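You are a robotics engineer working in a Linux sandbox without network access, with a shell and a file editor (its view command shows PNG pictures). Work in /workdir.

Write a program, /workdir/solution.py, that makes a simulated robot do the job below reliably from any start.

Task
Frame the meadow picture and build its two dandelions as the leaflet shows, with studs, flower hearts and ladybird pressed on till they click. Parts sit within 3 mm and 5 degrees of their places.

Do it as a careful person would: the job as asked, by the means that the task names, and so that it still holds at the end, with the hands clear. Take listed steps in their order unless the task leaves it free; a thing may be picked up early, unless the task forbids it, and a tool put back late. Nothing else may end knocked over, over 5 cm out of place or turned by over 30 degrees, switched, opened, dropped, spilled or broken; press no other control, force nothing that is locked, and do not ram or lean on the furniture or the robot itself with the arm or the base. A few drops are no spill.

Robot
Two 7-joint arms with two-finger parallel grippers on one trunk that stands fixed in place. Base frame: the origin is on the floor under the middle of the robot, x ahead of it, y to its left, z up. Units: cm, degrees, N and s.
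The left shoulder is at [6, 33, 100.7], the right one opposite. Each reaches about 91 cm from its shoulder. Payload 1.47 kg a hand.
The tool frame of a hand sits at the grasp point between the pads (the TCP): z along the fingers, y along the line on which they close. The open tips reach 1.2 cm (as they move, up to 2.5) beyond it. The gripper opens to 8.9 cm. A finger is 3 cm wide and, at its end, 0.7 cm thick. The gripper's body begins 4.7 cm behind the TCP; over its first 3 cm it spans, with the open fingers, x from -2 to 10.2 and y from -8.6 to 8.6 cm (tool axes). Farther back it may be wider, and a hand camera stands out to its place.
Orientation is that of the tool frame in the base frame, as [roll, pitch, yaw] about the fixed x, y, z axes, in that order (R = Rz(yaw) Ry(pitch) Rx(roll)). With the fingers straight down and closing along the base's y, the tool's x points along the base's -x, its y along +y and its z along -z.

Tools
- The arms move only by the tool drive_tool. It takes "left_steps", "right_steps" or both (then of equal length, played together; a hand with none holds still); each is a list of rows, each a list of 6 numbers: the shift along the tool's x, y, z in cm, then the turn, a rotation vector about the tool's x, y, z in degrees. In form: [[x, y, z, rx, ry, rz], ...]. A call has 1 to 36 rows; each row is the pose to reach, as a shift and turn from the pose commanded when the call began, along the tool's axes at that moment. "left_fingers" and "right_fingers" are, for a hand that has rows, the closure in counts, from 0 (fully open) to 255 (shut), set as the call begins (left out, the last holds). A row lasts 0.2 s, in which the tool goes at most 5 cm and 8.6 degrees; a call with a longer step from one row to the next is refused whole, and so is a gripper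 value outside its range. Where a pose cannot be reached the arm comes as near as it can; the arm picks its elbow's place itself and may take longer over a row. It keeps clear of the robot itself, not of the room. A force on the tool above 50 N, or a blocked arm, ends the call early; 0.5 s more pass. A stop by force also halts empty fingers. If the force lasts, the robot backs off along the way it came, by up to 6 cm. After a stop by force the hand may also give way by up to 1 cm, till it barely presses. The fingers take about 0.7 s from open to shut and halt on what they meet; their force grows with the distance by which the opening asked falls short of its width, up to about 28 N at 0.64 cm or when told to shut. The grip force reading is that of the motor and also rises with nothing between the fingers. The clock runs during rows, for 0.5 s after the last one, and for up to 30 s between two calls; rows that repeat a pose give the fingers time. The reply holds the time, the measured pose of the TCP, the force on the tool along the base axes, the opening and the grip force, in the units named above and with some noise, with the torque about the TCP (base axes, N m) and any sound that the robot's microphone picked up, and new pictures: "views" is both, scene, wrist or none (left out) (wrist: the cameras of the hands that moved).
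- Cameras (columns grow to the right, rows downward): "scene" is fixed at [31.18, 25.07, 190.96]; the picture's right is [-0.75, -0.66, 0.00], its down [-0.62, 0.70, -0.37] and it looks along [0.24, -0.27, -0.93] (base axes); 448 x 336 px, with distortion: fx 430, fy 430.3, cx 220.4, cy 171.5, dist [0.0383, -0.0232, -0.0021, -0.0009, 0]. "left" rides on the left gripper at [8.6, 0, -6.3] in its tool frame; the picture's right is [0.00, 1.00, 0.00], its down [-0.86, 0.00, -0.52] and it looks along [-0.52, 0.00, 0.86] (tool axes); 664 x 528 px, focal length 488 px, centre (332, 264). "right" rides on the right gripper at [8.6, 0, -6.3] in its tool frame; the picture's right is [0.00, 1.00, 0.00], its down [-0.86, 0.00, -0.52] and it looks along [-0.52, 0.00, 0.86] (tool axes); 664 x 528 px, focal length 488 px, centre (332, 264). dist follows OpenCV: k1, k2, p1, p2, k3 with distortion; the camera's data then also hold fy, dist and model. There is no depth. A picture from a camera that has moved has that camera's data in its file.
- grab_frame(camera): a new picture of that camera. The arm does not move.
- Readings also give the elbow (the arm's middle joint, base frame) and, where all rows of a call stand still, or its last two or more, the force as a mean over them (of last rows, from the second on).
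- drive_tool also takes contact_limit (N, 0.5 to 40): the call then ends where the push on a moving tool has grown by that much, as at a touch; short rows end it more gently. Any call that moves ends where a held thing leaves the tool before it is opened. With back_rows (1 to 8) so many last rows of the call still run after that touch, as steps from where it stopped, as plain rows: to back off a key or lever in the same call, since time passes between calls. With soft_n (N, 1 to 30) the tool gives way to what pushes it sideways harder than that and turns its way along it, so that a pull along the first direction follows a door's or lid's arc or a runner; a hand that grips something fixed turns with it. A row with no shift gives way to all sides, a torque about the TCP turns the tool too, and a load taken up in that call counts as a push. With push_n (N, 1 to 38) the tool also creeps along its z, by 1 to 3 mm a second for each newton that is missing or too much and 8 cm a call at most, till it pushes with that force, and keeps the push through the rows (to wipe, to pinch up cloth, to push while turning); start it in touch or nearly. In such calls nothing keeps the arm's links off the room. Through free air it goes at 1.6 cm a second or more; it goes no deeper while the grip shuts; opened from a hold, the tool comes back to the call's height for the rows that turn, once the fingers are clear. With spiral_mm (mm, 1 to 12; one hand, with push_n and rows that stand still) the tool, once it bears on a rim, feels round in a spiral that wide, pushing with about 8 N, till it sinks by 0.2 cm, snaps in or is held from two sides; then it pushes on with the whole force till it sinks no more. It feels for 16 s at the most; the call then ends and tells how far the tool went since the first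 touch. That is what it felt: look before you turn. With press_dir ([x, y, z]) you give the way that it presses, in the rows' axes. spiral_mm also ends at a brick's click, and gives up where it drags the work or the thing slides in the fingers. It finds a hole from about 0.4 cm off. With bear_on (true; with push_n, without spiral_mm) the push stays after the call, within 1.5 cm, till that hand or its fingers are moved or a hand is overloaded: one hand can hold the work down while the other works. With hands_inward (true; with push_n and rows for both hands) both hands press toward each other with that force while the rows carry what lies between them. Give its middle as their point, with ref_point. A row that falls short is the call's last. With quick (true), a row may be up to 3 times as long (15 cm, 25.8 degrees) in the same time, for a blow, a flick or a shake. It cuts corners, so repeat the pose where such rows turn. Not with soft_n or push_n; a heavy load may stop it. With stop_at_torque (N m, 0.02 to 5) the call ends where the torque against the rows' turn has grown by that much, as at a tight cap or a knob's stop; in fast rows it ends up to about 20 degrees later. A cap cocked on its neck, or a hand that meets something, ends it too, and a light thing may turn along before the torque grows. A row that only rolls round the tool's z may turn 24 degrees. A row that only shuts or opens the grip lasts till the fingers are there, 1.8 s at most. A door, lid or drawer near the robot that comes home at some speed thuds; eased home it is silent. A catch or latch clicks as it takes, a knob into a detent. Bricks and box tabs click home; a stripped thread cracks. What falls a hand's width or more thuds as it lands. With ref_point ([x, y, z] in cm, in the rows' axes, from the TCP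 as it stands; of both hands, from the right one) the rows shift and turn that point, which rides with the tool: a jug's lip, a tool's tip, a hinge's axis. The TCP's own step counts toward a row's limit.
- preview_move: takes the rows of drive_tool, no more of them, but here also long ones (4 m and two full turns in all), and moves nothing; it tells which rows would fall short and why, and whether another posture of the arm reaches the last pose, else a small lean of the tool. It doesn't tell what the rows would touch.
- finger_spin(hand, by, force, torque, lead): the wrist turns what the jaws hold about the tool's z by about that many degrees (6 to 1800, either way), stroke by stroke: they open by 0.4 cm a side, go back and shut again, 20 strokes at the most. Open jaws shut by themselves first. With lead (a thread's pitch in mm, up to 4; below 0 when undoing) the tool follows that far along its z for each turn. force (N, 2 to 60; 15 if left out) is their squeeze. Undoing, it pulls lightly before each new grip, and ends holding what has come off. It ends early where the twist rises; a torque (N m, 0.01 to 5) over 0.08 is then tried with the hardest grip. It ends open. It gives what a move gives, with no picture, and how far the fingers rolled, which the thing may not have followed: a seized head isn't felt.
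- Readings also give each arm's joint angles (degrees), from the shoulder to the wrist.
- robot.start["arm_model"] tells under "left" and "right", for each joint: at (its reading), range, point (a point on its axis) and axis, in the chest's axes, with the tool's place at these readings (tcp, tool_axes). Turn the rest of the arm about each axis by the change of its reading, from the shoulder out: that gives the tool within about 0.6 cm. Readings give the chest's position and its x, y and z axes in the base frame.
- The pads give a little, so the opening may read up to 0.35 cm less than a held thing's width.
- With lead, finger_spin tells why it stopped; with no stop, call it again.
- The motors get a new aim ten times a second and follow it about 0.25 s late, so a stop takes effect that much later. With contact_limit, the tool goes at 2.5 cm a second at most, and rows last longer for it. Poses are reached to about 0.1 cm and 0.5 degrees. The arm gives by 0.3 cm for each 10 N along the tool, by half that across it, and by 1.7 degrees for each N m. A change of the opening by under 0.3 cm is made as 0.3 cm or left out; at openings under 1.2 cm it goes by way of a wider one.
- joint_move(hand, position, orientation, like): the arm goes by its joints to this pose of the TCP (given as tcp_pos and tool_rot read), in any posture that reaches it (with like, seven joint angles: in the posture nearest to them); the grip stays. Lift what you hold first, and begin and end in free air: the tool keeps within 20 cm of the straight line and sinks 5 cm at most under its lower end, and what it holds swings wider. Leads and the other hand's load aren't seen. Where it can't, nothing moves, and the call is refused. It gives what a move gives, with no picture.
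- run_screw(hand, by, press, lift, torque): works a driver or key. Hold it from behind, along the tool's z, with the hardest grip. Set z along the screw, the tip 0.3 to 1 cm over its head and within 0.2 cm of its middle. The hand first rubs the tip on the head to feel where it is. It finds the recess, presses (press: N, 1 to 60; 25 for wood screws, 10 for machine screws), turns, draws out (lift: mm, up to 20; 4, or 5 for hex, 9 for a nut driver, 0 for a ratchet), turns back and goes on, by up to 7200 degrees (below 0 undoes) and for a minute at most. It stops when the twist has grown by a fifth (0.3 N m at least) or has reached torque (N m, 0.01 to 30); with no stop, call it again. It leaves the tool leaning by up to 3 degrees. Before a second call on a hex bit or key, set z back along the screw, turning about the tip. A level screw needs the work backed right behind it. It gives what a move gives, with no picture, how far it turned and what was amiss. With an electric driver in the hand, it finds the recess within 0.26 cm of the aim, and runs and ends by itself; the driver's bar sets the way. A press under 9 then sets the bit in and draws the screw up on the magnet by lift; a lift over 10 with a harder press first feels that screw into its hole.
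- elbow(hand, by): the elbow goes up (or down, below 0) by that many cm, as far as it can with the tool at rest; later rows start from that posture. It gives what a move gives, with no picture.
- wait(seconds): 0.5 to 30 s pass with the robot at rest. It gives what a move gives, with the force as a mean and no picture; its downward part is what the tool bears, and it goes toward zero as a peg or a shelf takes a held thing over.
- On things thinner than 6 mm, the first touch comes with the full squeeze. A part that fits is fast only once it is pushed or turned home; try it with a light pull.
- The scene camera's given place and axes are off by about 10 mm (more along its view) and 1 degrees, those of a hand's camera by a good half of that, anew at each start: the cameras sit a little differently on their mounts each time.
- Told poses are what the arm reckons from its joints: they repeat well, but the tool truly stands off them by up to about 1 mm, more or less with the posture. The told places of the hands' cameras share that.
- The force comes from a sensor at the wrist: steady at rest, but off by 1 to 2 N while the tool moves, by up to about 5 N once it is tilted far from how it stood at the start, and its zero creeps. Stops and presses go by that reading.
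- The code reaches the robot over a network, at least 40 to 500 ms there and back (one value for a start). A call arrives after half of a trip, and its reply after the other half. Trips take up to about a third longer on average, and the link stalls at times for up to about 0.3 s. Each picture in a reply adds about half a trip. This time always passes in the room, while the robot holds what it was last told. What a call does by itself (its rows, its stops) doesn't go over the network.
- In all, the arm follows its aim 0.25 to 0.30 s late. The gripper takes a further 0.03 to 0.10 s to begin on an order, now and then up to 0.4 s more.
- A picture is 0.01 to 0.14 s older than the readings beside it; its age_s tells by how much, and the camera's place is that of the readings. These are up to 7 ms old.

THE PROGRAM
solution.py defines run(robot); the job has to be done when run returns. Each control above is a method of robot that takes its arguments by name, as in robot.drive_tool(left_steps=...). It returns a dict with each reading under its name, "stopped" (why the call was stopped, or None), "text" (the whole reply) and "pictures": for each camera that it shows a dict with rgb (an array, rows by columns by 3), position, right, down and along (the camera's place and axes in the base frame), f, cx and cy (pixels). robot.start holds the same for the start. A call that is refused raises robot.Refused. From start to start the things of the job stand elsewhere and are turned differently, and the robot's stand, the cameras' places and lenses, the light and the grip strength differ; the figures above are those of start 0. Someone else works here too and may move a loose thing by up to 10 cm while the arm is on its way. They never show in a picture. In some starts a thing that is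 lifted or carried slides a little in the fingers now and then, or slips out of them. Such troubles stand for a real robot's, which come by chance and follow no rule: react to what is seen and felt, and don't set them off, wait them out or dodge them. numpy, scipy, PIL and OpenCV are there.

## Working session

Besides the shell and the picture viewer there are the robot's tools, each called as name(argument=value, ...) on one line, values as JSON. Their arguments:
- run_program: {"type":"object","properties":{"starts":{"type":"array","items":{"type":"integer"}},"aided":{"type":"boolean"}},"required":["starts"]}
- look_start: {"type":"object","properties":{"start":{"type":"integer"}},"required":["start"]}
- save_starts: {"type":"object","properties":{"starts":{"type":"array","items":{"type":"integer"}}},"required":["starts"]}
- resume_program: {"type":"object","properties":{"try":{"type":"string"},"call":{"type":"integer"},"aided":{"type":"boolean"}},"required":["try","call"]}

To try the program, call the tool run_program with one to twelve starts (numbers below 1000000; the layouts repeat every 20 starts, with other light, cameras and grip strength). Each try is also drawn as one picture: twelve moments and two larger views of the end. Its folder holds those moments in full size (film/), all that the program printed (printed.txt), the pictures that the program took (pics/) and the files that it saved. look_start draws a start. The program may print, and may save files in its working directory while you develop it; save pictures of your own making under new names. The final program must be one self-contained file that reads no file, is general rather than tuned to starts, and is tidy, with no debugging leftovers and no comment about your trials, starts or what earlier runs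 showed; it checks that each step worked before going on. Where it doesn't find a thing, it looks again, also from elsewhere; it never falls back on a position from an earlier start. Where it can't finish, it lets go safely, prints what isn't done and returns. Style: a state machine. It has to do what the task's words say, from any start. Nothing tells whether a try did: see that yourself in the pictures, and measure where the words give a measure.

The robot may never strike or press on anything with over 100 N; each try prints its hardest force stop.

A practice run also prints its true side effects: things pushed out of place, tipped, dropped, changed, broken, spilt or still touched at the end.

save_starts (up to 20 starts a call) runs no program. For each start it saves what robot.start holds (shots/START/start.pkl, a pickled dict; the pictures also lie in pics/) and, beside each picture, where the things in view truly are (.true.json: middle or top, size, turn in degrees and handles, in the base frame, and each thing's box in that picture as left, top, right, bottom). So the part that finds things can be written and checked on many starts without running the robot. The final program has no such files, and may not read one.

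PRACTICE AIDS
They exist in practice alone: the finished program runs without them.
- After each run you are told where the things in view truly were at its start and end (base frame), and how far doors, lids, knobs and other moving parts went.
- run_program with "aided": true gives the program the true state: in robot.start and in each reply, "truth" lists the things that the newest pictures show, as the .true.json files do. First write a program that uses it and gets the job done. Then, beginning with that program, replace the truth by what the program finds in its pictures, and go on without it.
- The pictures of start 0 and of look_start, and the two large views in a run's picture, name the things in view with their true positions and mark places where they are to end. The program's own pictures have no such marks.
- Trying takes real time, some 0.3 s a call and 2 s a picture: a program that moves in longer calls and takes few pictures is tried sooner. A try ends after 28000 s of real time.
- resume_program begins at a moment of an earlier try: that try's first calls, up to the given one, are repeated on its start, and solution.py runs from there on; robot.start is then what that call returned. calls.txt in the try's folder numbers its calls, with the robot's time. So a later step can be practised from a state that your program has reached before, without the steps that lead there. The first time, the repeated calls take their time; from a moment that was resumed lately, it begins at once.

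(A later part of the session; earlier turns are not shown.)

run_program(starts=[0])

```text
start 0: the program ran to its end; ended at 722 s after 389 calls; force stops 0; side effects: none; picture: runs/018_start0/film.png
truly, at the start (base frame, cm): long frame rail middle [46.1, 1.5, 74.9], turned -90.0 degrees; short frame rail middle [78.2, -31.9, 74.9], turned 98.0 degrees; long frame rail middle [52.2, -1.7, 74.9], turned -95.0 degrees; short frame rail middle [59.9, -36.0, 74.9], turned 91.0 degrees; calyx middle [58.3, 29.6, 74.4], turned -48.0 degrees; wide petal ring middle [52.0, 21.1, 74.4], turned -24.0 degrees; small petal ring middle [69.1, 24.2, 74.4], turned 82.0 degrees; calyx middle [76.1, 34.0, 74.4], turned 49.0 degrees; wide petal ring middle [61.0, 20.1, 74.4], turned -55.0 degrees; small petal ring middle [81.2, 26.6, 74.4], turned -8.0 degrees; corner stud middle [65.0, -24.3, 74.7], turned -154.0 degrees; corner stud middle [45.5, -31.3, 74.7], turned -47.0 degrees; corner stud middle [45.7, -22.6, 74.7], turned -114.0 degrees; corner stud middle [67.2, -33.1, 74.7], turned 20.0 degrees; flower heart middle [66.8, 39.1, 74.7], turned -75.0 degrees; flower heart middle [45.6, 20.0, 74.7], turned 61.0 degrees
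truly, at the end (base frame, cm): long frame rail middle [69.3, 1.4, 76.1], turned 90.0 degrees; short frame rail middle [78.2, -31.9, 74.9], turned 98.0 degrees; long frame rail middle [51.9, 1.4, 76.1], turned -90.0 degrees; short frame rail middle [59.9, -36.0, 74.9], turned 91.0 degrees; calyx middle [58.3, 29.6, 74.4], turned -48.0 degrees; wide petal ring middle [52.0, 21.1, 74.4], turned -24.0 degrees; small petal ring middle [69.1, 24.2, 74.4], turned 82.0 degrees; calyx middle [76.1, 34.0, 74.4], turned 49.0 degrees; wide petal ring middle [61.0, 20.1, 74.4], turned -55.0 degrees; small petal ring middle [81.2, 26.6, 74.4], turned -8.0 degrees; corner stud middle [65.0, -24.3, 74.7], turned -154.0 degrees; corner stud middle [45.5, -31.3, 74.7], turned -47.0 degrees; corner stud middle [45.7, -22.6, 74.7], turned -114.0 degrees; corner stud middle [67.2, -33.1, 74.7], turned 20.0 degrees; flower heart middle [66.8, 39.1, 74.7], turned -75.0 degrees; flower heart middle [45.6, 20.0, 74.7], turned 61.0 degrees
 0.0]
    check long rail (near side) 0.85 [-0.07, -0.05, 0.08]
PICK long rail [46.4  1.2] left wind 128 lean 0 cost 0.1 spot [44.  1.] | call 101 pic 27 t 205 real 115
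SLIDE | call 113 pic 28 t 228 [-6.0, 0.0, 0.0]
    board 0.77 [0.01, 0.02, 0.0] 0.12 pegs 1.0 [-0.0, -0.02, 0.0]
    board 0.52 [0.07, 0.03, 0.0] 0.15 pegs 0.95 [-0.0, -0.0, 0.0]
    slid [0.02, 0.04, 0.0] 0.09
PICK long rail [44.1  1. ] left wind 134 lean 0 cost 3.8 spot None | call 123 pic 30 t 247 real 135
    grip 0.74 [-0.17, -0.16, 0.1] [0.1, 0.37, -0.11]
    board 0.77 [0.0, 0.0, 0.0] -0.15 pegs 0.93 [-0.0, -0.01, 0.0]
    residual [-0.02, 0.03, 0.05] [-0.03, 0.2, -0.12]
    insert True 2.66 [0.4, 0.0, 0.6] [-0.03, -0.06] [0.07, 0.2, -0.12]
MOUNT: the long rail did not go onto its peg
RECOVER | call 136 pic 32 t 271 
    grip 0.79 [0.0, -0.0, -0.02] [-0.13, -0.33, 0.04]
    board 0.8 [0.04, 0.02, 0.0] 0.01 pegs 0.99 [-0.0, -0.01, 0.0]
    residual [0.01, 0.03, -0.01] [0.05, -0.17, -0.08]
    insert True 2.6 [-0.4, 0.4, 0.6] [0.05, 0.0] [-0.15, -0.07, -0.18]
    # 142 drive_tool stopped in row 1 (left hand): the held thing left the tool; the commanded pose is now the measured one []
MOUNT: stopped in row 1 (left hand): the held thing left the tool; the commanded pose is now the measured one
RECOVER | call 142 pic 33 t 280 
SEARCH | call 144 pic 33 t 282 ['long rail']
SEARCH | call 190 pic 47 t 364 ['long rail']
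SEARCH | call 227 pic 57 t 433 ['long rail']
SEARCH | call 297 pic 79 t 546 ['long rail']
SEARCH | call 350 pic 93 t 648 ['long rail']
CHOOSE: no way to bring a long rail to its seat
RECOVER | call 379 pic 101 t 707 
CHOOSE: no way to bring a long rail to its seat
RECOVER | call 381 pic 101 t 712 
CHOOSE: no way to bring a long rail to its seat
RECOVER | call 383 pic 101 t 714 
CHOOSE: no way to bring a long rail to its seat
RECOVER | call 385 pic 101 t 717 
CHOOSE: no way to bring a long rail to its seat
RECOVER | call 387 pic 101 t 719 
CHOOSE: no way to bring a long rail to its seat
GIVE_UP | call 389 pic 101 t 722 
Not done: long rail (far side), short rail (right side), short rail (left side), stud (near right corner), stud (far right corner), stud (near left corner), stud (far left corner), calyx (left flower), calyx (right flower), yellow wide ring (left flower), white wide ring (right flower), orange small ring (left flower), grey small ring (right flower), yellow heart (left flower), brown heart (right flower), ladybird (meadow)
END calls 389 pics 101 t 721.9 real 385
```

```bash
cd /workdir; ls; ls src dev runs; wc -l src/*.py; cat dev/mk.sh dev/res.sh dev/run_dev.py
```

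```text
__pycache__
dev
pics
runs
shots
solution.py
src
src_old1
start0
v
dev:
b1.py
base.py
core0.py
fitgeo.py
geo.pkl
geo.py
jm.py
lay.py
ld.py
lib.py
m.py
mk.sh
model_run.py
res.sh
resume_part.py
run_dev.py
runs
sh1.py
shots
survey_run.py
t1.py
t10.py
t11.py
t12.py
t13.py
t14.py
t2.py
t3.py
t4.py
t5.py
t6.py
t7.py
t8.py
t9.py
touch.py
tri.py
v

runs:
002_start0
003_start0
004_start0
005_start0
006_start0
007_start0
008_start0
009_start0
009_start12
009_start2
010_start0
010_start3
011_start0
011_start12
011_start2
012_start12
013_start12
014_start0
015_start0
016_start0
017_start0
018_start0

src:
a_geometry.py
b_kit.py
c_view.py
d_hand.py
e_scene.py
f_plan.py
g_job.py
h_dev.py
  161 src/a_geometry.py
  122 src/b_kit.py
  342 src/c_view.py
  196 src/d_hand.py
  197 src/e_scene.py
  209 src/f_plan.py
  354 src/g_job.py
    4 src/h_dev.py
 1585 total
#!/bin/bash
cd /workdir
cat src/[a-y]_*.py > dev/lib.py
if [ -n "$1" ]; then cat dev/lib.py "$1" > solution.py; fi
python3 -m py_compile solution.py
#!/bin/bash
# res.sh TRY CALL : solution.py that resumes from that checkpoint
cd /workdir; dev/mk.sh dev/run_dev.py
python3 - "$1" "$2" <<'P' >> solution.py
import sys,glob
t,c=sys.argv[1:]; st=t.split('_')[1]
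print('RESUME=',(int(c),open(f'runs/{t}/ck_{c}.pkl','rb').read(),open(sorted(glob.glob(f'runs/*_{st}/start.pkl'))[0],'rb').read()))
P


import pickle,time,sys,traceback
T0=time.time(); REC=[]; N=[0]; JOB=[None]
def fmt(a):
    if isinstance(a,str) or a is None or isinstance(a,(bool,np.bool_)): return str(a)
    return str(np.round(np.asarray(a,float),2).tolist())
def log(*a): print('   ',*[fmt(x) for x in a])
def debug(view,items,cover=[]):
    im=(255*(view.rgb/255.)**.75).astype(np.uint8)
    for k,(shape,pose) in enumerate(items):
        p,n=view.contour(shape,pose,cover if k else [],900)
        for u in view.project(p)[::2]: cv2.circle(im,tuple(np.rint(u*16).astype(int)),6,(255,0,255),-1,cv2.LINE_AA,4)
    cv2.imwrite(f'dbg_{len(REC)-1:03d}.jpg',im[...,::-1])
class Spy:
    def __init__(s,r): s.r=r; s.start=r.start; s.Refused=r.Refused; s.t=0
    def __getattr__(s,n):
        def f(**k):
            N[0]+=1; rep=getattr(s.r,n)(**k); s.t=rep.get('t',s.t)
            st=rep.get('stopped')
            extra=[x for x in rep if not x.startswith(('left_','right_','chest')) and x not in ('stopped','text','t','pictures','truth','stops so far','taken') and not x.startswith(('stopped','hardest')) and 'joints allow' not in x]
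            if (st and 'as was asked' not in st) or extra: print('    #',N[0],n,str(st)[:160],[(x,rep[x]) for x in extra])
            return rep
        return f
_look=Hand.look
def look(s):
    v=_look(s); j=JOB[0]; sc=j.scene
    REC.append(dict(hand=s.name,mount=s.mount,err=s.camera_error,rgb=v.rgb,told=v.told,width=v.width,f=v.focal,state=j.now,board=sc and sc.board,mounted=sc and len(sc.mounted),colour=s.table_colour,grip=j.plan.grip if j.holding else None,kind=j.plan.part.kind.name if j.plan else None,loose=sc and [(p.kind.name,p.pose) for p in sc.loose]))
    return v
Hand.look=look
def save(job):
    sc=job.scene
    d=dict(hands=[(h.camera_error,h.table_colour,h.aim,h.mount) for h in job.hands],hand=job.hands.index(job.hand),board=sc.board,home=sc.home,ground=np.packbits(sc.ground),loose=[(p.kind.name,p.pose) for p in sc.loose],mounted=len(sc.mounted))
    pickle.dump(d,open(f'ck_{N[0]}.pkl','wb'))
def restore(job,blob):
    d=pickle.loads(blob); K={k.name:k for k in KINDS}
    for h,(e,c,a,m) in zip(job.hands,d['hands']): h.camera_error,h.table_colour,h.aim,h.mount,h.doubt=e,c,a,m,0
    job.hand=job.hands[d['hand']]; sc=job.scene=Scene(d['home']); sc.board=d['board']; sc.ground=np.unpackbits(d['ground']).reshape(FINE.shape)>0
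    sc.loose=[Part(K[n],p) for n,p in d['loose']]; sc.mounted=LEAFLET[:d['mounted']]
    job.find_board=lambda: State.CHOOSE
RESUME=None
def run(robot):
    spy=Spy(robot)
    if RESUME:
        spy.start=dict(pickle.loads(RESUME[2]),**{k:v for k,v in robot.start.items() if k!='pictures'}); N[0]=RESUME[0]
    job=JOB[0]=Job(spy)
    if RESUME: restore(job,RESUME[1])
    else: pickle.dump({'arm_model':robot.start['arm_model'],'pictures':{n:{k:v for k,v in p.items() if k!='rgb'} for n,p in robot.start['pictures'].items()}},open('start.pkl','wb'))
    for st in State:
        name=st.name.lower()
        if hasattr(job,name):
            def wrapd(f=getattr(job,name),name=name):
                job.now=name; p=job.plan
                if name=='choose': save(job)
                if name=='pick': print(f"PICK {p.part.kind.name} {at(p.part.pose)[:2].round(1)} {p.hand.name} wind {p.hand.wind(p.pick):.0f} lean {norm(lean_of(p.pick@FINGERS_DOWN)):.0f} cost {p.cost:.1f} spot {None if p.spot is None else at(p.spot)[:2]} | call {N[0]} pic {len(REC)} t {spy.t:.0f} real {time.time()-T0:.0f}")
                elif name not in('choose','check','mount','press','relay'): print(name.upper(),f'| call {N[0]} pic {len(REC)} t {spy.t:.0f}',fmt(at(job.destination)-at(job.scene.board)) if name=='slide' else [k.name for k in job.scene.missing()] if name=='search' else '')
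                return f()
            setattr(job,name,wrapd)
    try: job.run()
    except Exception: traceback.print_exc(file=sys.stdout)
    print('END calls',N[0],'pics',len(REC),'t',spy.t,'real',round(time.time()-T0))
    pickle.dump(dict(views=REC,ground=job.scene and job.scene.ground),open('rec.pkl','wb'))
```

```bash
cd /workdir; cat src/a_geometry.py src/b_kit.py src/c_view.py
```

```text
"""Frame the meadow picture and build its two dandelions (units: cm, degrees, N).

Each hand calibrates its camera on the picture board and maps the table. Then every
part is found, picked, measured in the fingers together with its peg, set on and checked.
"""
from dataclasses import dataclass, field
from enum import Enum, auto
from functools import cache, cached_property
from itertools import islice, product

import cv2
import numpy as np
from numpy.linalg import inv, norm
from scipy.ndimage import gaussian_filter1d
from scipy.spatial import ConvexHull
from scipy.spatial.transform import Rotation


# ---------------------------------------------------------------- geometry

X, Y, Z = np.eye(3)
FINGERS_DOWN = np.diag([-1.0, 1.0, -1.0, 1.0])


def frame(place=(0, 0, 0), turn=(0, 0, 0)):
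    """A pose from a place and a rotation vector."""
    pose = np.eye(4)
    pose[:3, :3] = Rotation.from_rotvec(turn, degrees=True).as_matrix()
    pose[:3, 3] = place
    return pose


def flat(place, yaw=0.0):
    return frame(place, Z * yaw)


def apply(pose, points):
    return np.asarray(points, float) @ pose[:3, :3].T + pose[:3, 3]


def at(pose):
    return pose[:3, 3]


def shifted(pose, by):
    return frame(by) @ pose


def placed(pose, place):
    return shifted(pose, np.asarray(place) - at(pose))


def turn_of(pose):
    return Rotation.from_matrix(pose[:3, :3]).as_rotvec(degrees=True)


def bearing(vector):
    return np.degrees(np.arctan2(vector[1], vector[0]))


def wrap(angle, period=360.0):
    return (angle + period / 2) % period - period / 2


def lean_of(pose):
    """The shortest turn that takes the vertical to the pose's z axis."""
    axis = np.cross(Z, pose[:3, 2])
    angle = np.degrees(np.arctan2(norm(axis), pose[2, 2]))
    return angle * (axis / norm(axis) if norm(axis) > 1e-9 else Y)


def yaw_of(pose):
    return bearing((frame(turn=-lean_of(pose)) @ pose)[:2, 0])


def tool_pose(place, yaw, lean=(0, 0, 0)):
    """Fingers down, the camera looking toward yaw; then the whole hand leant."""
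    return frame(place, lean) @ flat((0, 0, 0), yaw) @ FINGERS_DOWN


def circle(radius, z, middle=(0, 0), corners=32):
    angle = np.linspace(0, 2 * np.pi, corners + 1)
    return np.c_[middle[0] + radius * np.cos(angle), middle[1] + radius * np.sin(angle),
                 np.full(corners + 1, z)]


class Solid:
    """A convex body that knows its outline and what it hides."""

    def __init__(self, points):
        self.points = points = np.asarray(points, float)
        hull = ConvexHull(points)
        self.planes = np.unique(hull.equations.round(4), axis=0)
        self.middle = (points.min(0) + points.max(0)) / 2
        self.radius = norm(points - self.middle, axis=1).max()
        face, corner = np.divmod(np.arange(hull.simplices.size), 3)
        other = hull.neighbors[face, corner]
        bend = np.sum(hull.equations[face, :3] * hull.equations[other, :3], axis=1)
        keep = (face < other) & (bend < 1 - 1e-6)
        face, corner, other = face[keep], corner[keep], other[keep]
        self.ends = np.stack([points[hull.simplices[face, (corner + k) % 3]] for k in (1, 2)], 1)
        self.faces = np.stack([hull.equations[face], hull.equations[other]], 1)
        self.sharp = bend[keep] < 0.1

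    def edges(self, eye):
        front = self.faces @ np.r_[eye, 1] > 0
        return self.ends[(front[:, 0] != front[:, 1]) | (self.sharp & front[:, 0])]

    def hides(self, points, eye, grow):
        ray = eye - points
        ray /= norm(ray, axis=1)[:, None]
        near = norm(np.cross(self.middle - points, ray), axis=1) < self.radius + 2 * abs(grow)
        height = points[near] @ self.planes[:, :3].T + self.planes[:, 3] - grow
        rate = ray[near] @ self.planes[:, :3].T + 1e-12
        enters = np.where(rate < 0, -height / rate, -np.inf).max(1, initial=0.05)
        leaves = np.where(rate > 0, -height / rate, np.inf).min(1, initial=np.inf)
        near[near] = enters < leaves
        return near


def box(x, y, z):
    return Solid(list(product(x, y, z)))


def turned(profile, middle=(0, 0), corners=32):
    return Solid(np.vstack([circle(r, z, middle, corners)[:-1] for r, z in profile]))


def lattice(ranges, step):
    axes = [np.linspace(a, b, int(np.ceil(abs(b - a) / step)) + 1) for a, b in ranges]
    return np.array(list(product(*axes)))


@dataclass
class Shape:
    """Solids with a clean outline, marks drawn on top, and ragged solids that only hide."""
    solids: list = field(default_factory=list)
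    marks: list = field(default_factory=list)
    ragged: list = field(default_factory=list)

    def __add__(self, other):
        return Shape(self.solids + other.solids, self.marks + other.marks,
                     self.ragged + other.ragged)

    def moved(self, pose):
        return Shape([Solid(apply(pose, s.points)) for s in self.solids],
                     [apply(pose, mark) for mark in self.marks],
                     [Solid(apply(pose, s.points)) for s in self.ragged])

    @cached_property
    def points(self):
        return np.vstack([solid.points for solid in self.solids + self.ragged])

    def edges(self, eye):
        found = [solid.edges(eye) for solid in self.solids]
        found += [np.stack([m[:-1], m[1:]], 1) for m in self.marks if eye[2] > m[0, 2]]
        return np.vstack(found) if found else np.zeros((0, 2, 3))

    def cover(self, pose, grow=-0.01):
        return [(solid, pose, grow) for solid in self.solids + self.ragged]



# ---------------------------------------------------------------- the kit

SLAB_TOP, PANEL_TOP, LAYER, PEG_STUB, HOLE = 1.2, 1.7, 0.9, 0.85, 0.368
FRAME_TOP = SLAB_TOP + 2 * LAYER
CORNERS = [(-8.7, -11.7), (8.7, -11.7), (-8.7, 11.7), (8.7, 11.7)]
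LEFT_FLOWER, RIGHT_FLOWER, LADYBIRD_PEG = (2.2, 5.2), (3.0, -3.0), (-3.6, -7.0)


def peg(middle, foot, seat):
    top = seat + PEG_STUB
    return turned([(0.29, foot), (0.29, top - 0.13), (0.2, top)], middle, 16)


PEGS = Shape([peg(LADYBIRD_PEG, PANEL_TOP, PANEL_TOP)]
             + [peg(m, SLAB_TOP, FRAME_TOP) for m in CORNERS]
             + [peg(m, PANEL_TOP, PANEL_TOP + 3 * LAYER) for m in (LEFT_FLOWER, RIGHT_FLOWER)])
BOARD = Shape([box((-9.97, 9.97), (-12.97, 12.97), (0, SLAB_TOP)),
               box((-7.18, 7.18), (-10.18, 10.18), (SLAB_TOP, PANEL_TOP))] + PEGS.solids)


@dataclass(eq=False)
class Kind:
    """A kind of part. Its origin is the middle of its underside, its x along its length."""
    name: str
    shape: Shape
    skin: np.ndarray     # points on its upper side
    tint: tuple          # its colour against the table's, as View.tints gives it
    width: float
    height: float
    length: float
    period: float        # the turn after which it is alike again; 0 if it is round
    clicks: bool = False

    @property
    def is_rail(self):
        return self.length > self.width

    def alike(self, pose):
        """The poses that the part can't be told from."""
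        return [pose @ flat((0, 0, 0), turn) for turn in np.arange(0, 360, self.period or 15)]


def rail(name, length, tongue):
    hole, top = length / 2 - 1.3, 2 * LAYER
    body = hole - 1.32
    solids = [box((-body, body), (-1.29, 1.29), (0, top))]
    solids += [box((s * body, s * length / 2), (-1.29, 1.29), tongue) for s in (1, -1)]
    marks = [circle(HOLE, tongue[1], (s * hole, 0)) for s in (1, -1)]
    skin = lattice([(-hole + 1.5, hole - 1.5), (-0.7, 0.7), (top, top)], 1.4)
    return Kind(name, Shape(solids, marks), skin, (0.52, 0.64, -0.6), 2.6, top, length, 180)


def ring(name, width, tint):
    body = turned([(width / 2, 0), (width / 2, 0.55), (0.8, LAYER)])
    skin = np.vstack([circle(share * width, 0.75, corners=20) for share in (0.26, 0.36)])
    return Kind(name, Shape([], [circle(HOLE, LAYER)], [body]), skin, tint, width, LAYER, width, 0)


def cap(name, width, wall, height, tint, period=0):
    arc = np.radians(np.arange(0, 90, 14.5))
    dome = zip(width / 2 * np.cos(arc), wall + (height - wall) * np.sin(arc))
    body = turned([(width / 2 - 0.08, 0), (width / 2, 0.08), *dome])
    skin = np.vstack([circle(share * width, wall, corners=20) for share in (0.15, 0.32)])
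    return Kind(name, Shape([body]), skin, tint, width, height, width, period, clicks=True)


LONG_RAIL = rail("long rail", 26, (0, LAYER))
SHORT_RAIL = rail("short rail", 20, (LAYER, 2 * LAYER))
CALYX = ring("calyx", 5.5, (-0.13, 0.27, -0.19))
YELLOW_RING = ring("yellow wide ring", 4.7, (0.32, 0.2, 0.22))
WHITE_RING = ring("white wide ring", 4.7, (0.21, 0.98, 0.37))
ORANGE_RING = ring("orange small ring", 3.3, (0.57, 0.27, 0.0))
GREY_RING = ring("grey small ring", 3.3, (0.22, 0.98, 0.0))
STUD = cap("stud", 1.9, 0.92, 1.4, (0.49, 0.17, -0.2))
YELLOW_HEART = cap("yellow heart", 2.0, 1.03, 1.47, (0.33, 0.16, 0.15))
BROWN_HEART = cap("brown heart", 2.0, 1.03, 1.47, (0.55, 0.47, -0.72))
LADYBIRD = cap("ladybird", 2.2, 1.0, 1.57, (1.75, 0.58, -1.25), 360)


@dataclass(eq=False)
class Step:
    """A part's seat on the board, as the leaflet shows it."""
    kind: Kind
    seat: np.ndarray
    where: str

    def __str__(self):
        return f"{self.kind.name} ({self.where})"

    @property
    def depth(self):
        """How far the peg's tip stands above the seat."""
        top = self.kind.length / 2 - 1.3 if self.kind.is_rail else 0
        hole = apply(self.seat, (top, 0, 0))
        peg = min(PEGS.solids, key=lambda solid: norm(solid.middle[:2] - hole[:2]))
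        return peg.points[:, 2].max() - hole[2]

    @cached_property
    def shape(self):
        return self.kind.shape.moved(self.seat)


def flower_steps(layer, left, right):
    z = PANEL_TOP + layer * LAYER
    return [Step(left, flat((*LEFT_FLOWER, z)), "left flower"),
            Step(right, flat((*RIGHT_FLOWER, z)), "right flower")]


LEAFLET = ([Step(LONG_RAIL, flat((-8.7, 0, SLAB_TOP), 90), "near side"),
            Step(LONG_RAIL, flat((8.7, 0, SLAB_TOP), 90), "far side"),
            Step(SHORT_RAIL, flat((0, -11.7, SLAB_TOP)), "right side"),
            Step(SHORT_RAIL, flat((0, 11.7, SLAB_TOP)), "left side")]
           + [Step(STUD, flat((*corner, FRAME_TOP)), where + " corner") for corner, where
              in zip(CORNERS, ("near right", "far right", "near left", "far left"))]
           + flower_steps(0, CALYX, CALYX)
           + flower_steps(1, YELLOW_RING, WHITE_RING)
           + flower_steps(2, ORANGE_RING, GREY_RING)
           + flower_steps(3, YELLOW_HEART, BROWN_HEART)
           + [Step(LADYBIRD, flat((*LADYBIRD_PEG, PANEL_TOP), -90), "meadow")])
KINDS = list(dict.fromkeys(step.kind for step in LEAFLET))

# ---------------------------------------------------------------- pictures

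class View:
    """A hand camera's picture, with the poses of camera and tool."""

    def __init__(self, hand, picture):
        self.hand, self.width = hand, hand.width
        self.rgb = np.asarray(picture["rgb"], np.uint8)
        self.size = np.array(self.rgb.shape[1::-1])
        self.focal, self.centre = picture["f"], np.array([picture["cx"], picture["cy"]])
        self.told = camera_pose(picture)
        self.tool = self.told @ inv(hand.mount)

    @property
    def pose(self):
        return self.told @ self.hand.camera_error

    def project(self, points):
        seen = apply(inv(self.pose), points)
        return seen[..., :2] / np.maximum(seen[..., 2:], 0.1) * self.focal + self.centre

    def inside(self, pixels, border=4):
        return ((pixels > border) & (pixels < self.size - 1 - border)).all(-1)

    @cached_property
    def smooth(self):
        return cv2.GaussianBlur(self.rgb.astype(np.float32), None, 1.0)

    def tints(self, table_colour):
        """The colours against those of the table nearby, and where the table is bare."""
        logs = np.log(self.smooth + 8)
        base = np.log(table_colour + 8)
        for _ in range(2):
            red, blue, light = np.moveaxis(tint(logs - base), -1, 0)
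            dark = np.clip(-light, 0, 1)
            bare = ((red > -0.3) & (red < 0.1 + 0.08 * dark) & (light > -1.3)
                    & (blue > 0.85 - 0.35 * dark) & (blue < 1.3))
            sums = np.dstack([logs * bare[..., None], bare]).astype(np.float32)[::4, ::4]
            sums = cv2.GaussianBlur(sums, None, 12) + 0.02 * sums.mean((0, 1)) + 1e-9
            sums = cv2.resize(sums, tuple(self.size))
            local = sums[..., :3] / sums[..., 3:]
            base = np.median(logs[bare], axis=0) if bare.any() else base
        return tint(logs - local), bare

    def fingers(self):
        return finger_shape(self.width).cover(self.tool, 0.12 + self.hand.doubt)

    def shows(self, points, cover):
        """Which points are in the picture and behind neither the fingers nor the cover."""
        seen = self.inside(self.project(points))
        for solid, pose, grow in self.fingers() + cover:
            back = inv(pose)
            seen[seen] = ~solid.hides(apply(back, points[seen]), apply(back, at(self.pose)), grow)
        return seen

    def contour(self, shape, pose, cover, count=500):
        """Points on the visible edges of a shape, and the edges' normals in the picture."""
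        ends = apply(pose, shape.edges(apply(inv(pose), at(self.pose))))
        ends = ends[(apply(inv(self.pose), ends)[..., 2] > 1).any(1)]
        along = np.diff(self.project(ends), axis=1)[:, 0]
        length = np.clip(norm(along, axis=1), 1e-6, 1200)
        run = np.r_[0, np.cumsum(length)]
        spacing = np.clip(run[-1] / count, 1.5, 6)
        stops = np.arange(spacing / 2, run[-1], spacing)
        edge = np.searchsorted(run, stops) - 1
        share = ((stops - run[edge]) / length[edge])[:, None]
        points = ends[edge, 0] * (1 - share) + ends[edge, 1] * share
        step = ends[edge, 1] - ends[edge, 0]
        along = self.project(points + 1e-3 * step) - self.project(points)
        normals = along[:, ::-1] * (-1, 1) / (norm(along, axis=1)[:, None] + 1e-12)
        seen = self.shows(points, shape.cover(pose) + cover)
        return points[seen], normals[seen]

    def flow(self, points, twists, origin):
        """How the points' pixels move for one unit of each twist (shift, turn) about origin."""
        spin = np.radians(twists[:, 3:])
        moves = twists[:, None, :3] + np.cross(spin[:, None], points - origin)
        return (self.project(points + 1e-3 * moves) - self.project(points)) * 1e3

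    @cached_property
    def edge_fields(self):
        """Structure tensors of the colour gradient against the local brightness, by blur."""
        fields = {}
        for blur in (3, 1.5):
            image = cv2.GaussianBlur(self.rgb.astype(np.float32), None, blur)
            level = cv2.GaussianBlur(image, None, 4) + 14
            dv, du = [g * blur / level for g in np.gradient(image, axis=(0, 1))]
            fields[blur] = np.stack([du * du, du * dv, dv * dv], -1).sum(2)
        return fields

    def nearest_edges(self, pixels, normals, reach):
        """The offset along each normal to the likeliest edge, and whether there is one."""
        if not len(pixels):
            return np.zeros(0), np.zeros(0, bool)
        offsets = np.arange(-reach - 3, reach + 3.01, 0.5)
        line = pixels[:, None] + offsets[:, None] * normals[:, None]
        aside = (normals[:, ::-1] * (1, -1))[:, None]
        profile = np.mean([sample(self.rgb, line + k * aside) for k in (-1.5, 0, 1.5)], axis=0)
        slope = 2 * gaussian_filter1d(profile, 1.8, axis=1, order=1)
        strength = norm(slope / (profile.mean(1, keepdims=True) + 14), axis=2)
        before, here, after = strength[:, 5:-7], strength[:, 6:-6], strength[:, 7:-5]
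        peak = (here >= before) & (here > after) & (here > 0.025)
        best = (peak * np.sqrt(here) * np.exp(-(offsets[6:-6] / reach) ** 2)).argmax(1)
        before, here, after, peak = (a[np.arange(len(best)), best]
                                     for a in (before, here, after, peak))
        between = 0.25 * (before - after) / np.minimum(before - 2 * here + after, -1e-9)
        return np.where(peak, offsets[6:-6][best] + between, 0), peak


def sample(image, pixels):
    return cv2.remap(image.astype(np.float32), pixels.astype(np.float32), None, cv2.INTER_LINEAR,
                     borderMode=cv2.BORDER_REPLICATE)


def tint(logs):
    """Redness, blueness and lightness from the logarithm of a ratio of colours."""
    red, green, blue = np.moveaxis(logs, -1, 0)
    return np.stack([red - green, np.exp(blue - green), green], -1)


def likeness(tints, kind):
    spread = (0.22, 0.25, 0.5) if kind.is_rail else (0.08 + 0.15 * abs(kind.tint[0]), 0.22, 0.38)
    return np.exp(-0.5 * np.sum(((tints - kind.tint) / spread) ** 2, axis=-1))


def camera_pose(picture):
    axes = np.c_[picture["right"], picture["down"], picture["along"]]
    return frame(picture["position"], Rotation.from_matrix(axes).as_rotvec(degrees=True))


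def freedoms(shifts=(), turns=()):
    """Twists, each as long as the doubt along it."""
    return np.array([np.r_[s, 0, 0, 0] for s in shifts] + [np.r_[0, 0, 0, t] for t in turns])


def twisted(pose, twist, origin):
    return frame(origin + twist[:3], twist[3:]) @ frame(-origin) @ pose


def search(view, shape, pose, free, cover):
    """Coarse fit: the pose within the freedoms whose contour lies best on the picture's edges."""
    points, normals = view.contour(shape, pose, cover)
    if len(points) < 8:
        return pose
    every = len(points) // 300 + 1
    points, (nu, nv) = points[::every], normals[::every].T
    pixels, flow = view.project(points), view.flow(points, free, at(pose))
    chance = np.random.default_rng(0)
    parents = np.zeros((1, len(free)))
    for spread, blur, count in ((1.1, 3, 2500), (0.35, 3, 1200), (0.15, 1.5, 1200), (0.05, 1.5, 600)):
        trials = np.vstack([parents, parents[chance.integers(len(parents), size=count)]
                            + spread * chance.normal(size=(count, len(free)))])
        u, v = np.moveaxis(np.rint(pixels + np.tensordot(trials, flow, 1)).astype(int)
                           .clip(0, view.size - 1), -1, 0)
        uu, uv, vv = np.moveaxis(view.edge_fields[blur][v, u], -1, 0)
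        across = np.maximum(uu * nu * nu + 2 * uv * nu * nv + vv * nv * nv, 0)
        strength = np.maximum(np.sqrt(across) - np.sqrt(np.maximum(uu + vv - across, 0)), 0)
        score = (strength / (strength + 0.08)).mean(1) - 0.004 * (trials ** 2).sum(1)
        parents = trials[np.argsort(-score)[:12]]
    return twisted(pose, parents[0] @ free, at(pose))


def edge_rows(view, shape, pose, cover, reach):
    """The contour's points, normals, offsets to the picture's edges and robust weights."""
    points, normals = view.contour(shape, pose, cover)
    offsets, found = view.nearest_edges(view.project(points), normals, reach)
    return points, normals, offsets, found / (1 + (2.5 * offsets / reach) ** 2) ** 2


def refine(view, shape, pose, free, cover, reaches=(5, 3, 2, 2), expected=None):
    """Fine fit. Gives the pose and the share of its contour that lies on edges."""
    expected = pose if expected is None else expected
    origin = at(expected)
    change = pose @ inv(expected)
    amounts = np.r_[apply(change, origin) - origin, turn_of(change)] @ np.linalg.pinv(free)
    for reach in reaches:
        points, normals, offsets, weights = edge_rows(view, shape, pose, cover, reach)
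        if len(points) < 8:
            return pose, 0.0
        rates = np.sum(view.flow(points, free, at(pose)) * normals, axis=2)
        weights = weights * 8 / np.sqrt(len(points)) / reach ** 2 * 4
        amounts += np.linalg.solve(rates * weights @ rates.T + np.eye(len(free)),
                                   rates @ (weights * offsets) - amounts)
        pose = twisted(expected, amounts @ free, origin)
    return pose, float(np.mean((weights > 0) & (np.abs(offsets) < 1.3)))


def fit(view, shape, pose, free, cover, reaches=(5, 3, 2, 2)):
    return refine(view, shape, search(view, shape, pose, free, cover), free, cover, reaches, pose)


def calibrate(hand, views, board, table_known):
    """Fits the hand camera's mounting and the board's pose to all views at once."""
    ways = freedoms([X, Y, Z * (0.001 if table_known else 3)], [Z])
    doubt = np.array([0.6, 0.6, 1.3, 0.7, 0.7, 0.7])
    loose = freedoms([X * 0.9, Y * 0.9, Z * 0.9], [Z * 0.7])
    matches = [refine(v, BOARD, search(v, BOARD, board, loose, []), freedoms(np.eye(3), np.eye(3)),
                      [], (6, 4, 3, 2)) for v in views]
    good = [(v, inv(v.pose) @ pose) for v, (pose, support) in zip(views, matches) if support > 0.55]
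    sights = []
    for view, seen in good:
        pose = view.pose @ seen
        points, normals, offsets, weights = edge_rows(view, BOARD, pose, [], 2)
        sights.append((view, apply(inv(pose), points), normals,
                       np.sum(view.project(points) * normals, axis=1) + offsets, weights))
    for _ in range(6):
        error = np.r_[at(hand.camera_error), turn_of(hand.camera_error)]
        stiffness = np.r_[1 / doubt ** 2, np.ones(4)]
        matrix, vector = np.diag(stiffness), -stiffness * np.r_[error, np.zeros(4)]
        for view, points, normals, lines, weights in sights:
            points = apply(board, points)
            axes = view.pose[:3, :3].T
            flow = np.vstack([-view.flow(points, freedoms(axes, axes), at(view.pose)),
                              view.flow(points, ways, at(board))])
            rates = np.sum(flow * normals, axis=2)
            matrix += rates * weights @ rates.T
            vector += rates @ (weights * (lines - np.sum(view.project(points) * normals, axis=1)))
        step = np.linalg.solve(matrix, vector)
        hand.camera_error = hand.camera_error @ frame(step[:3], step[3:6])
        board = twisted(board, step[6:] @ ways, at(board))
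    misses = [np.average(np.abs(lines - np.sum(view.project(apply(board, points)) * normals, 1)),
                         weights=weights) for view, points, normals, lines, weights in sights]
    log("cal", misses, at(board), yaw_of(board), at(hand.camera_error))
    if len(misses) < 3 or max(misses) > 1.2:
        raise Trouble("the pictures of the board don't agree")
    return board


def ladybird_facing(view, pose):
    """The ladybird's pose, turned so that head, seam and spots lie on the picture's black."""
    arc = np.radians(np.r_[0, 0, 0, np.arange(5, 80, 6)])[:, None]
    angle = np.radians(np.arange(360))
    x, y = 1.1 * np.cos(arc) * np.cos(angle), 1.1 * np.cos(arc) * np.sin(angle)
    z = np.broadcast_to(1 + 0.57 * np.sin(arc), x.shape).copy()
    z[:3] = [[0.35], [0.55], [0.8]]
    spots = np.minimum(np.hypot(abs(x) - 0.36, abs(y) - 0.5), np.hypot(x, abs(y) - 0.97) + (z < 1.1))
    black = (spots < 0.17) | ((abs(y) < 0.045) & (z > 1)) | ((x > 1.0) & (z < 1))
    points = apply(pose, np.dstack([x, y, z]))
    normals = np.dstack([x, y, np.maximum(z - 1, 0) * (1.1 / 0.57) ** 2]) @ pose[:3, :3].T
    rays = at(view.pose) - points
    facing = np.sum(normals * rays, axis=2) / norm(normals, axis=2) / norm(rays, axis=2)
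    seen = (facing > 0.3) & view.shows(points.reshape(-1, 3), []).reshape(x.shape)
    if seen.sum() < 100:
        return pose
    red = sample(view.rgb[..., 0], view.project(points))
    dark = np.clip(1 - red / (np.median(red[seen]) + 1), 0, 1)
    weights = seen * facing * np.cos(arc) * (dark - 0.35)
    turn = max(range(360), key=lambda k: np.sum(weights * np.roll(black, k, axis=1)))
    return pose @ flat((0, 0, 0), turn)


# ---------------------------------------------------------------- maps

class Grid:
    """The table's plane as an array: rows along x, columns along y."""
    CORNER, SPAN = np.array([14.0, -85.0]), (100, 160)

    def __init__(self, per_cm):
        self.per_cm = per_cm
        self.shape = tuple(int(s * per_cm) for s in self.SPAN)
        self.xy = self.place(np.moveaxis(np.indices(self.shape), 0, -1))

    def place(self, cells):
        return self.CORNER + np.asarray(cells) / self.per_cm

    def cells(self, points):
        cells = np.rint((np.asarray(points)[..., :2] - self.CORNER) * self.per_cm).astype(int)
        return cells.clip(0, np.array(self.shape) - 1)

    def read(self, array, points):
        cells = self.cells(points)
        return array[cells[..., 0], cells[..., 1]]

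    def stamp(self, points, margin=0.0):
        """The cells under the points' convex hull, or within the margin of it."""
        mask = np.zeros(self.shape, np.uint8)
        outline = cv2.convexHull(np.ascontiguousarray(self.cells(points)[:, ::-1], np.int32))
        cv2.polylines(mask, [outline], True, 1, max(1, round(2 * margin * self.per_cm)))
        return cv2.fillConvexPoly(mask, outline, 1) > 0

    def disc(self, radius, size=0):
        reach = int(np.ceil(max(radius, size) * self.per_cm))
        return np.hypot(*np.indices((2 * reach + 1,) * 2) - reach) <= radius * self.per_cm + 0.1

    def oblong(self, half, yaw, size):
        reach = int(size * self.per_cm)
        x, y = (np.indices((2 * reach + 1,) * 2) - reach) / self.per_cm
        c, s = np.cos(np.radians(yaw)), np.sin(np.radians(yaw))
        return (np.abs(x * c + y * s) <= half[0]) & (np.abs(y * c - x * s) <= half[1])

    def morph(self, array, operation, radius):
        return cv2.morphologyEx(array.astype(np.float32), operation,
                                self.disc(radius).astype(np.uint8)).astype(array.dtype)

    def from_above(self, view, z, cover=()):
        """The pixel of each cell on the level z, and whether the view shows it."""
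        pixels = view.project(np.dstack([self.xy, np.full(self.shape, z)]))
        clear = np.ones(view.rgb.shape[:2], np.uint8)
        for things, margin in ((view.fingers(), 4 + 50 * view.hand.doubt), (cover, 2)):
            for solid, pose, _ in things:
                outline = view.project(apply(pose, solid.points)).clip(-5000, 5000)
                cv2.fillConvexPoly(clear, cv2.convexHull(outline.astype(np.int32)), 0)
            clear = cv2.erode(clear, np.ones((3, 3)), iterations=int(margin))
        return pixels, view.inside(pixels, 2) & (sample(clear, pixels) > 0.5)


COARSE, FINE = Grid(2), Grid(4)


def mean_under(values, seen, kernel, least):
    """The mean of the seen values under a kernel, NaN where too little of it is seen."""
    kernel = kernel.astype(np.float32) / kernel.sum()
    total, share = np.moveaxis(cv2.filter2D(np.dstack([values * seen, seen]).astype(np.float32), -1,
                                            kernel, borderType=cv2.BORDER_CONSTANT), -1, 0)
    return np.where(share > least, total / np.maximum(share, least), np.nan)


def find_board(view, levels):
    """The bare board's pose by its warm-coloured border, checked on its edges; or None."""
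    best = (0.2, None)
    for z in levels:
        pixels, seen = COARSE.from_above(view, z + PANEL_TOP)
        if seen.sum() < 1000:
            continue
        colours = sample(view.smooth, pixels)
        warmth = (colours[..., 0] - colours[..., 2]) / np.median(colours[seen][:, 1])
        for yaw in range(-30, 31, 5):
            outer, edge, window, core = (COARSE.oblong((10 + d, 13 + d), yaw, 19)
                                         for d in (1.6, 0, -2.7, -4.3))
            score = np.nan_to_num(mean_under(warmth, seen, edge & ~window, 0.7) - np.maximum(
                mean_under(warmth, seen, outer & ~edge, 0.5),
                mean_under(warmth, seen, window & ~core, 0.7)))
            cell = np.unravel_index(score.argmax(), score.shape)
            if score[cell] > best[0]:
                best = (score[cell], flat(np.r_[COARSE.place(cell), z], yaw))
    if best[1] is None:
        return None
    free = freedoms([X * 0.6, Y * 0.6, (at(best[1]) - at(view.pose)) * 0.05], [Z * 2.5])
    pose = fit(view, BOARD, best[1], free, [])[0]
    pose, support = refine(view, BOARD, pose, np.vstack([free, freedoms(turns=[X, Y])]), [])
    return flat(at(pose), yaw_of(pose)) if support > 0.6 else None
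```

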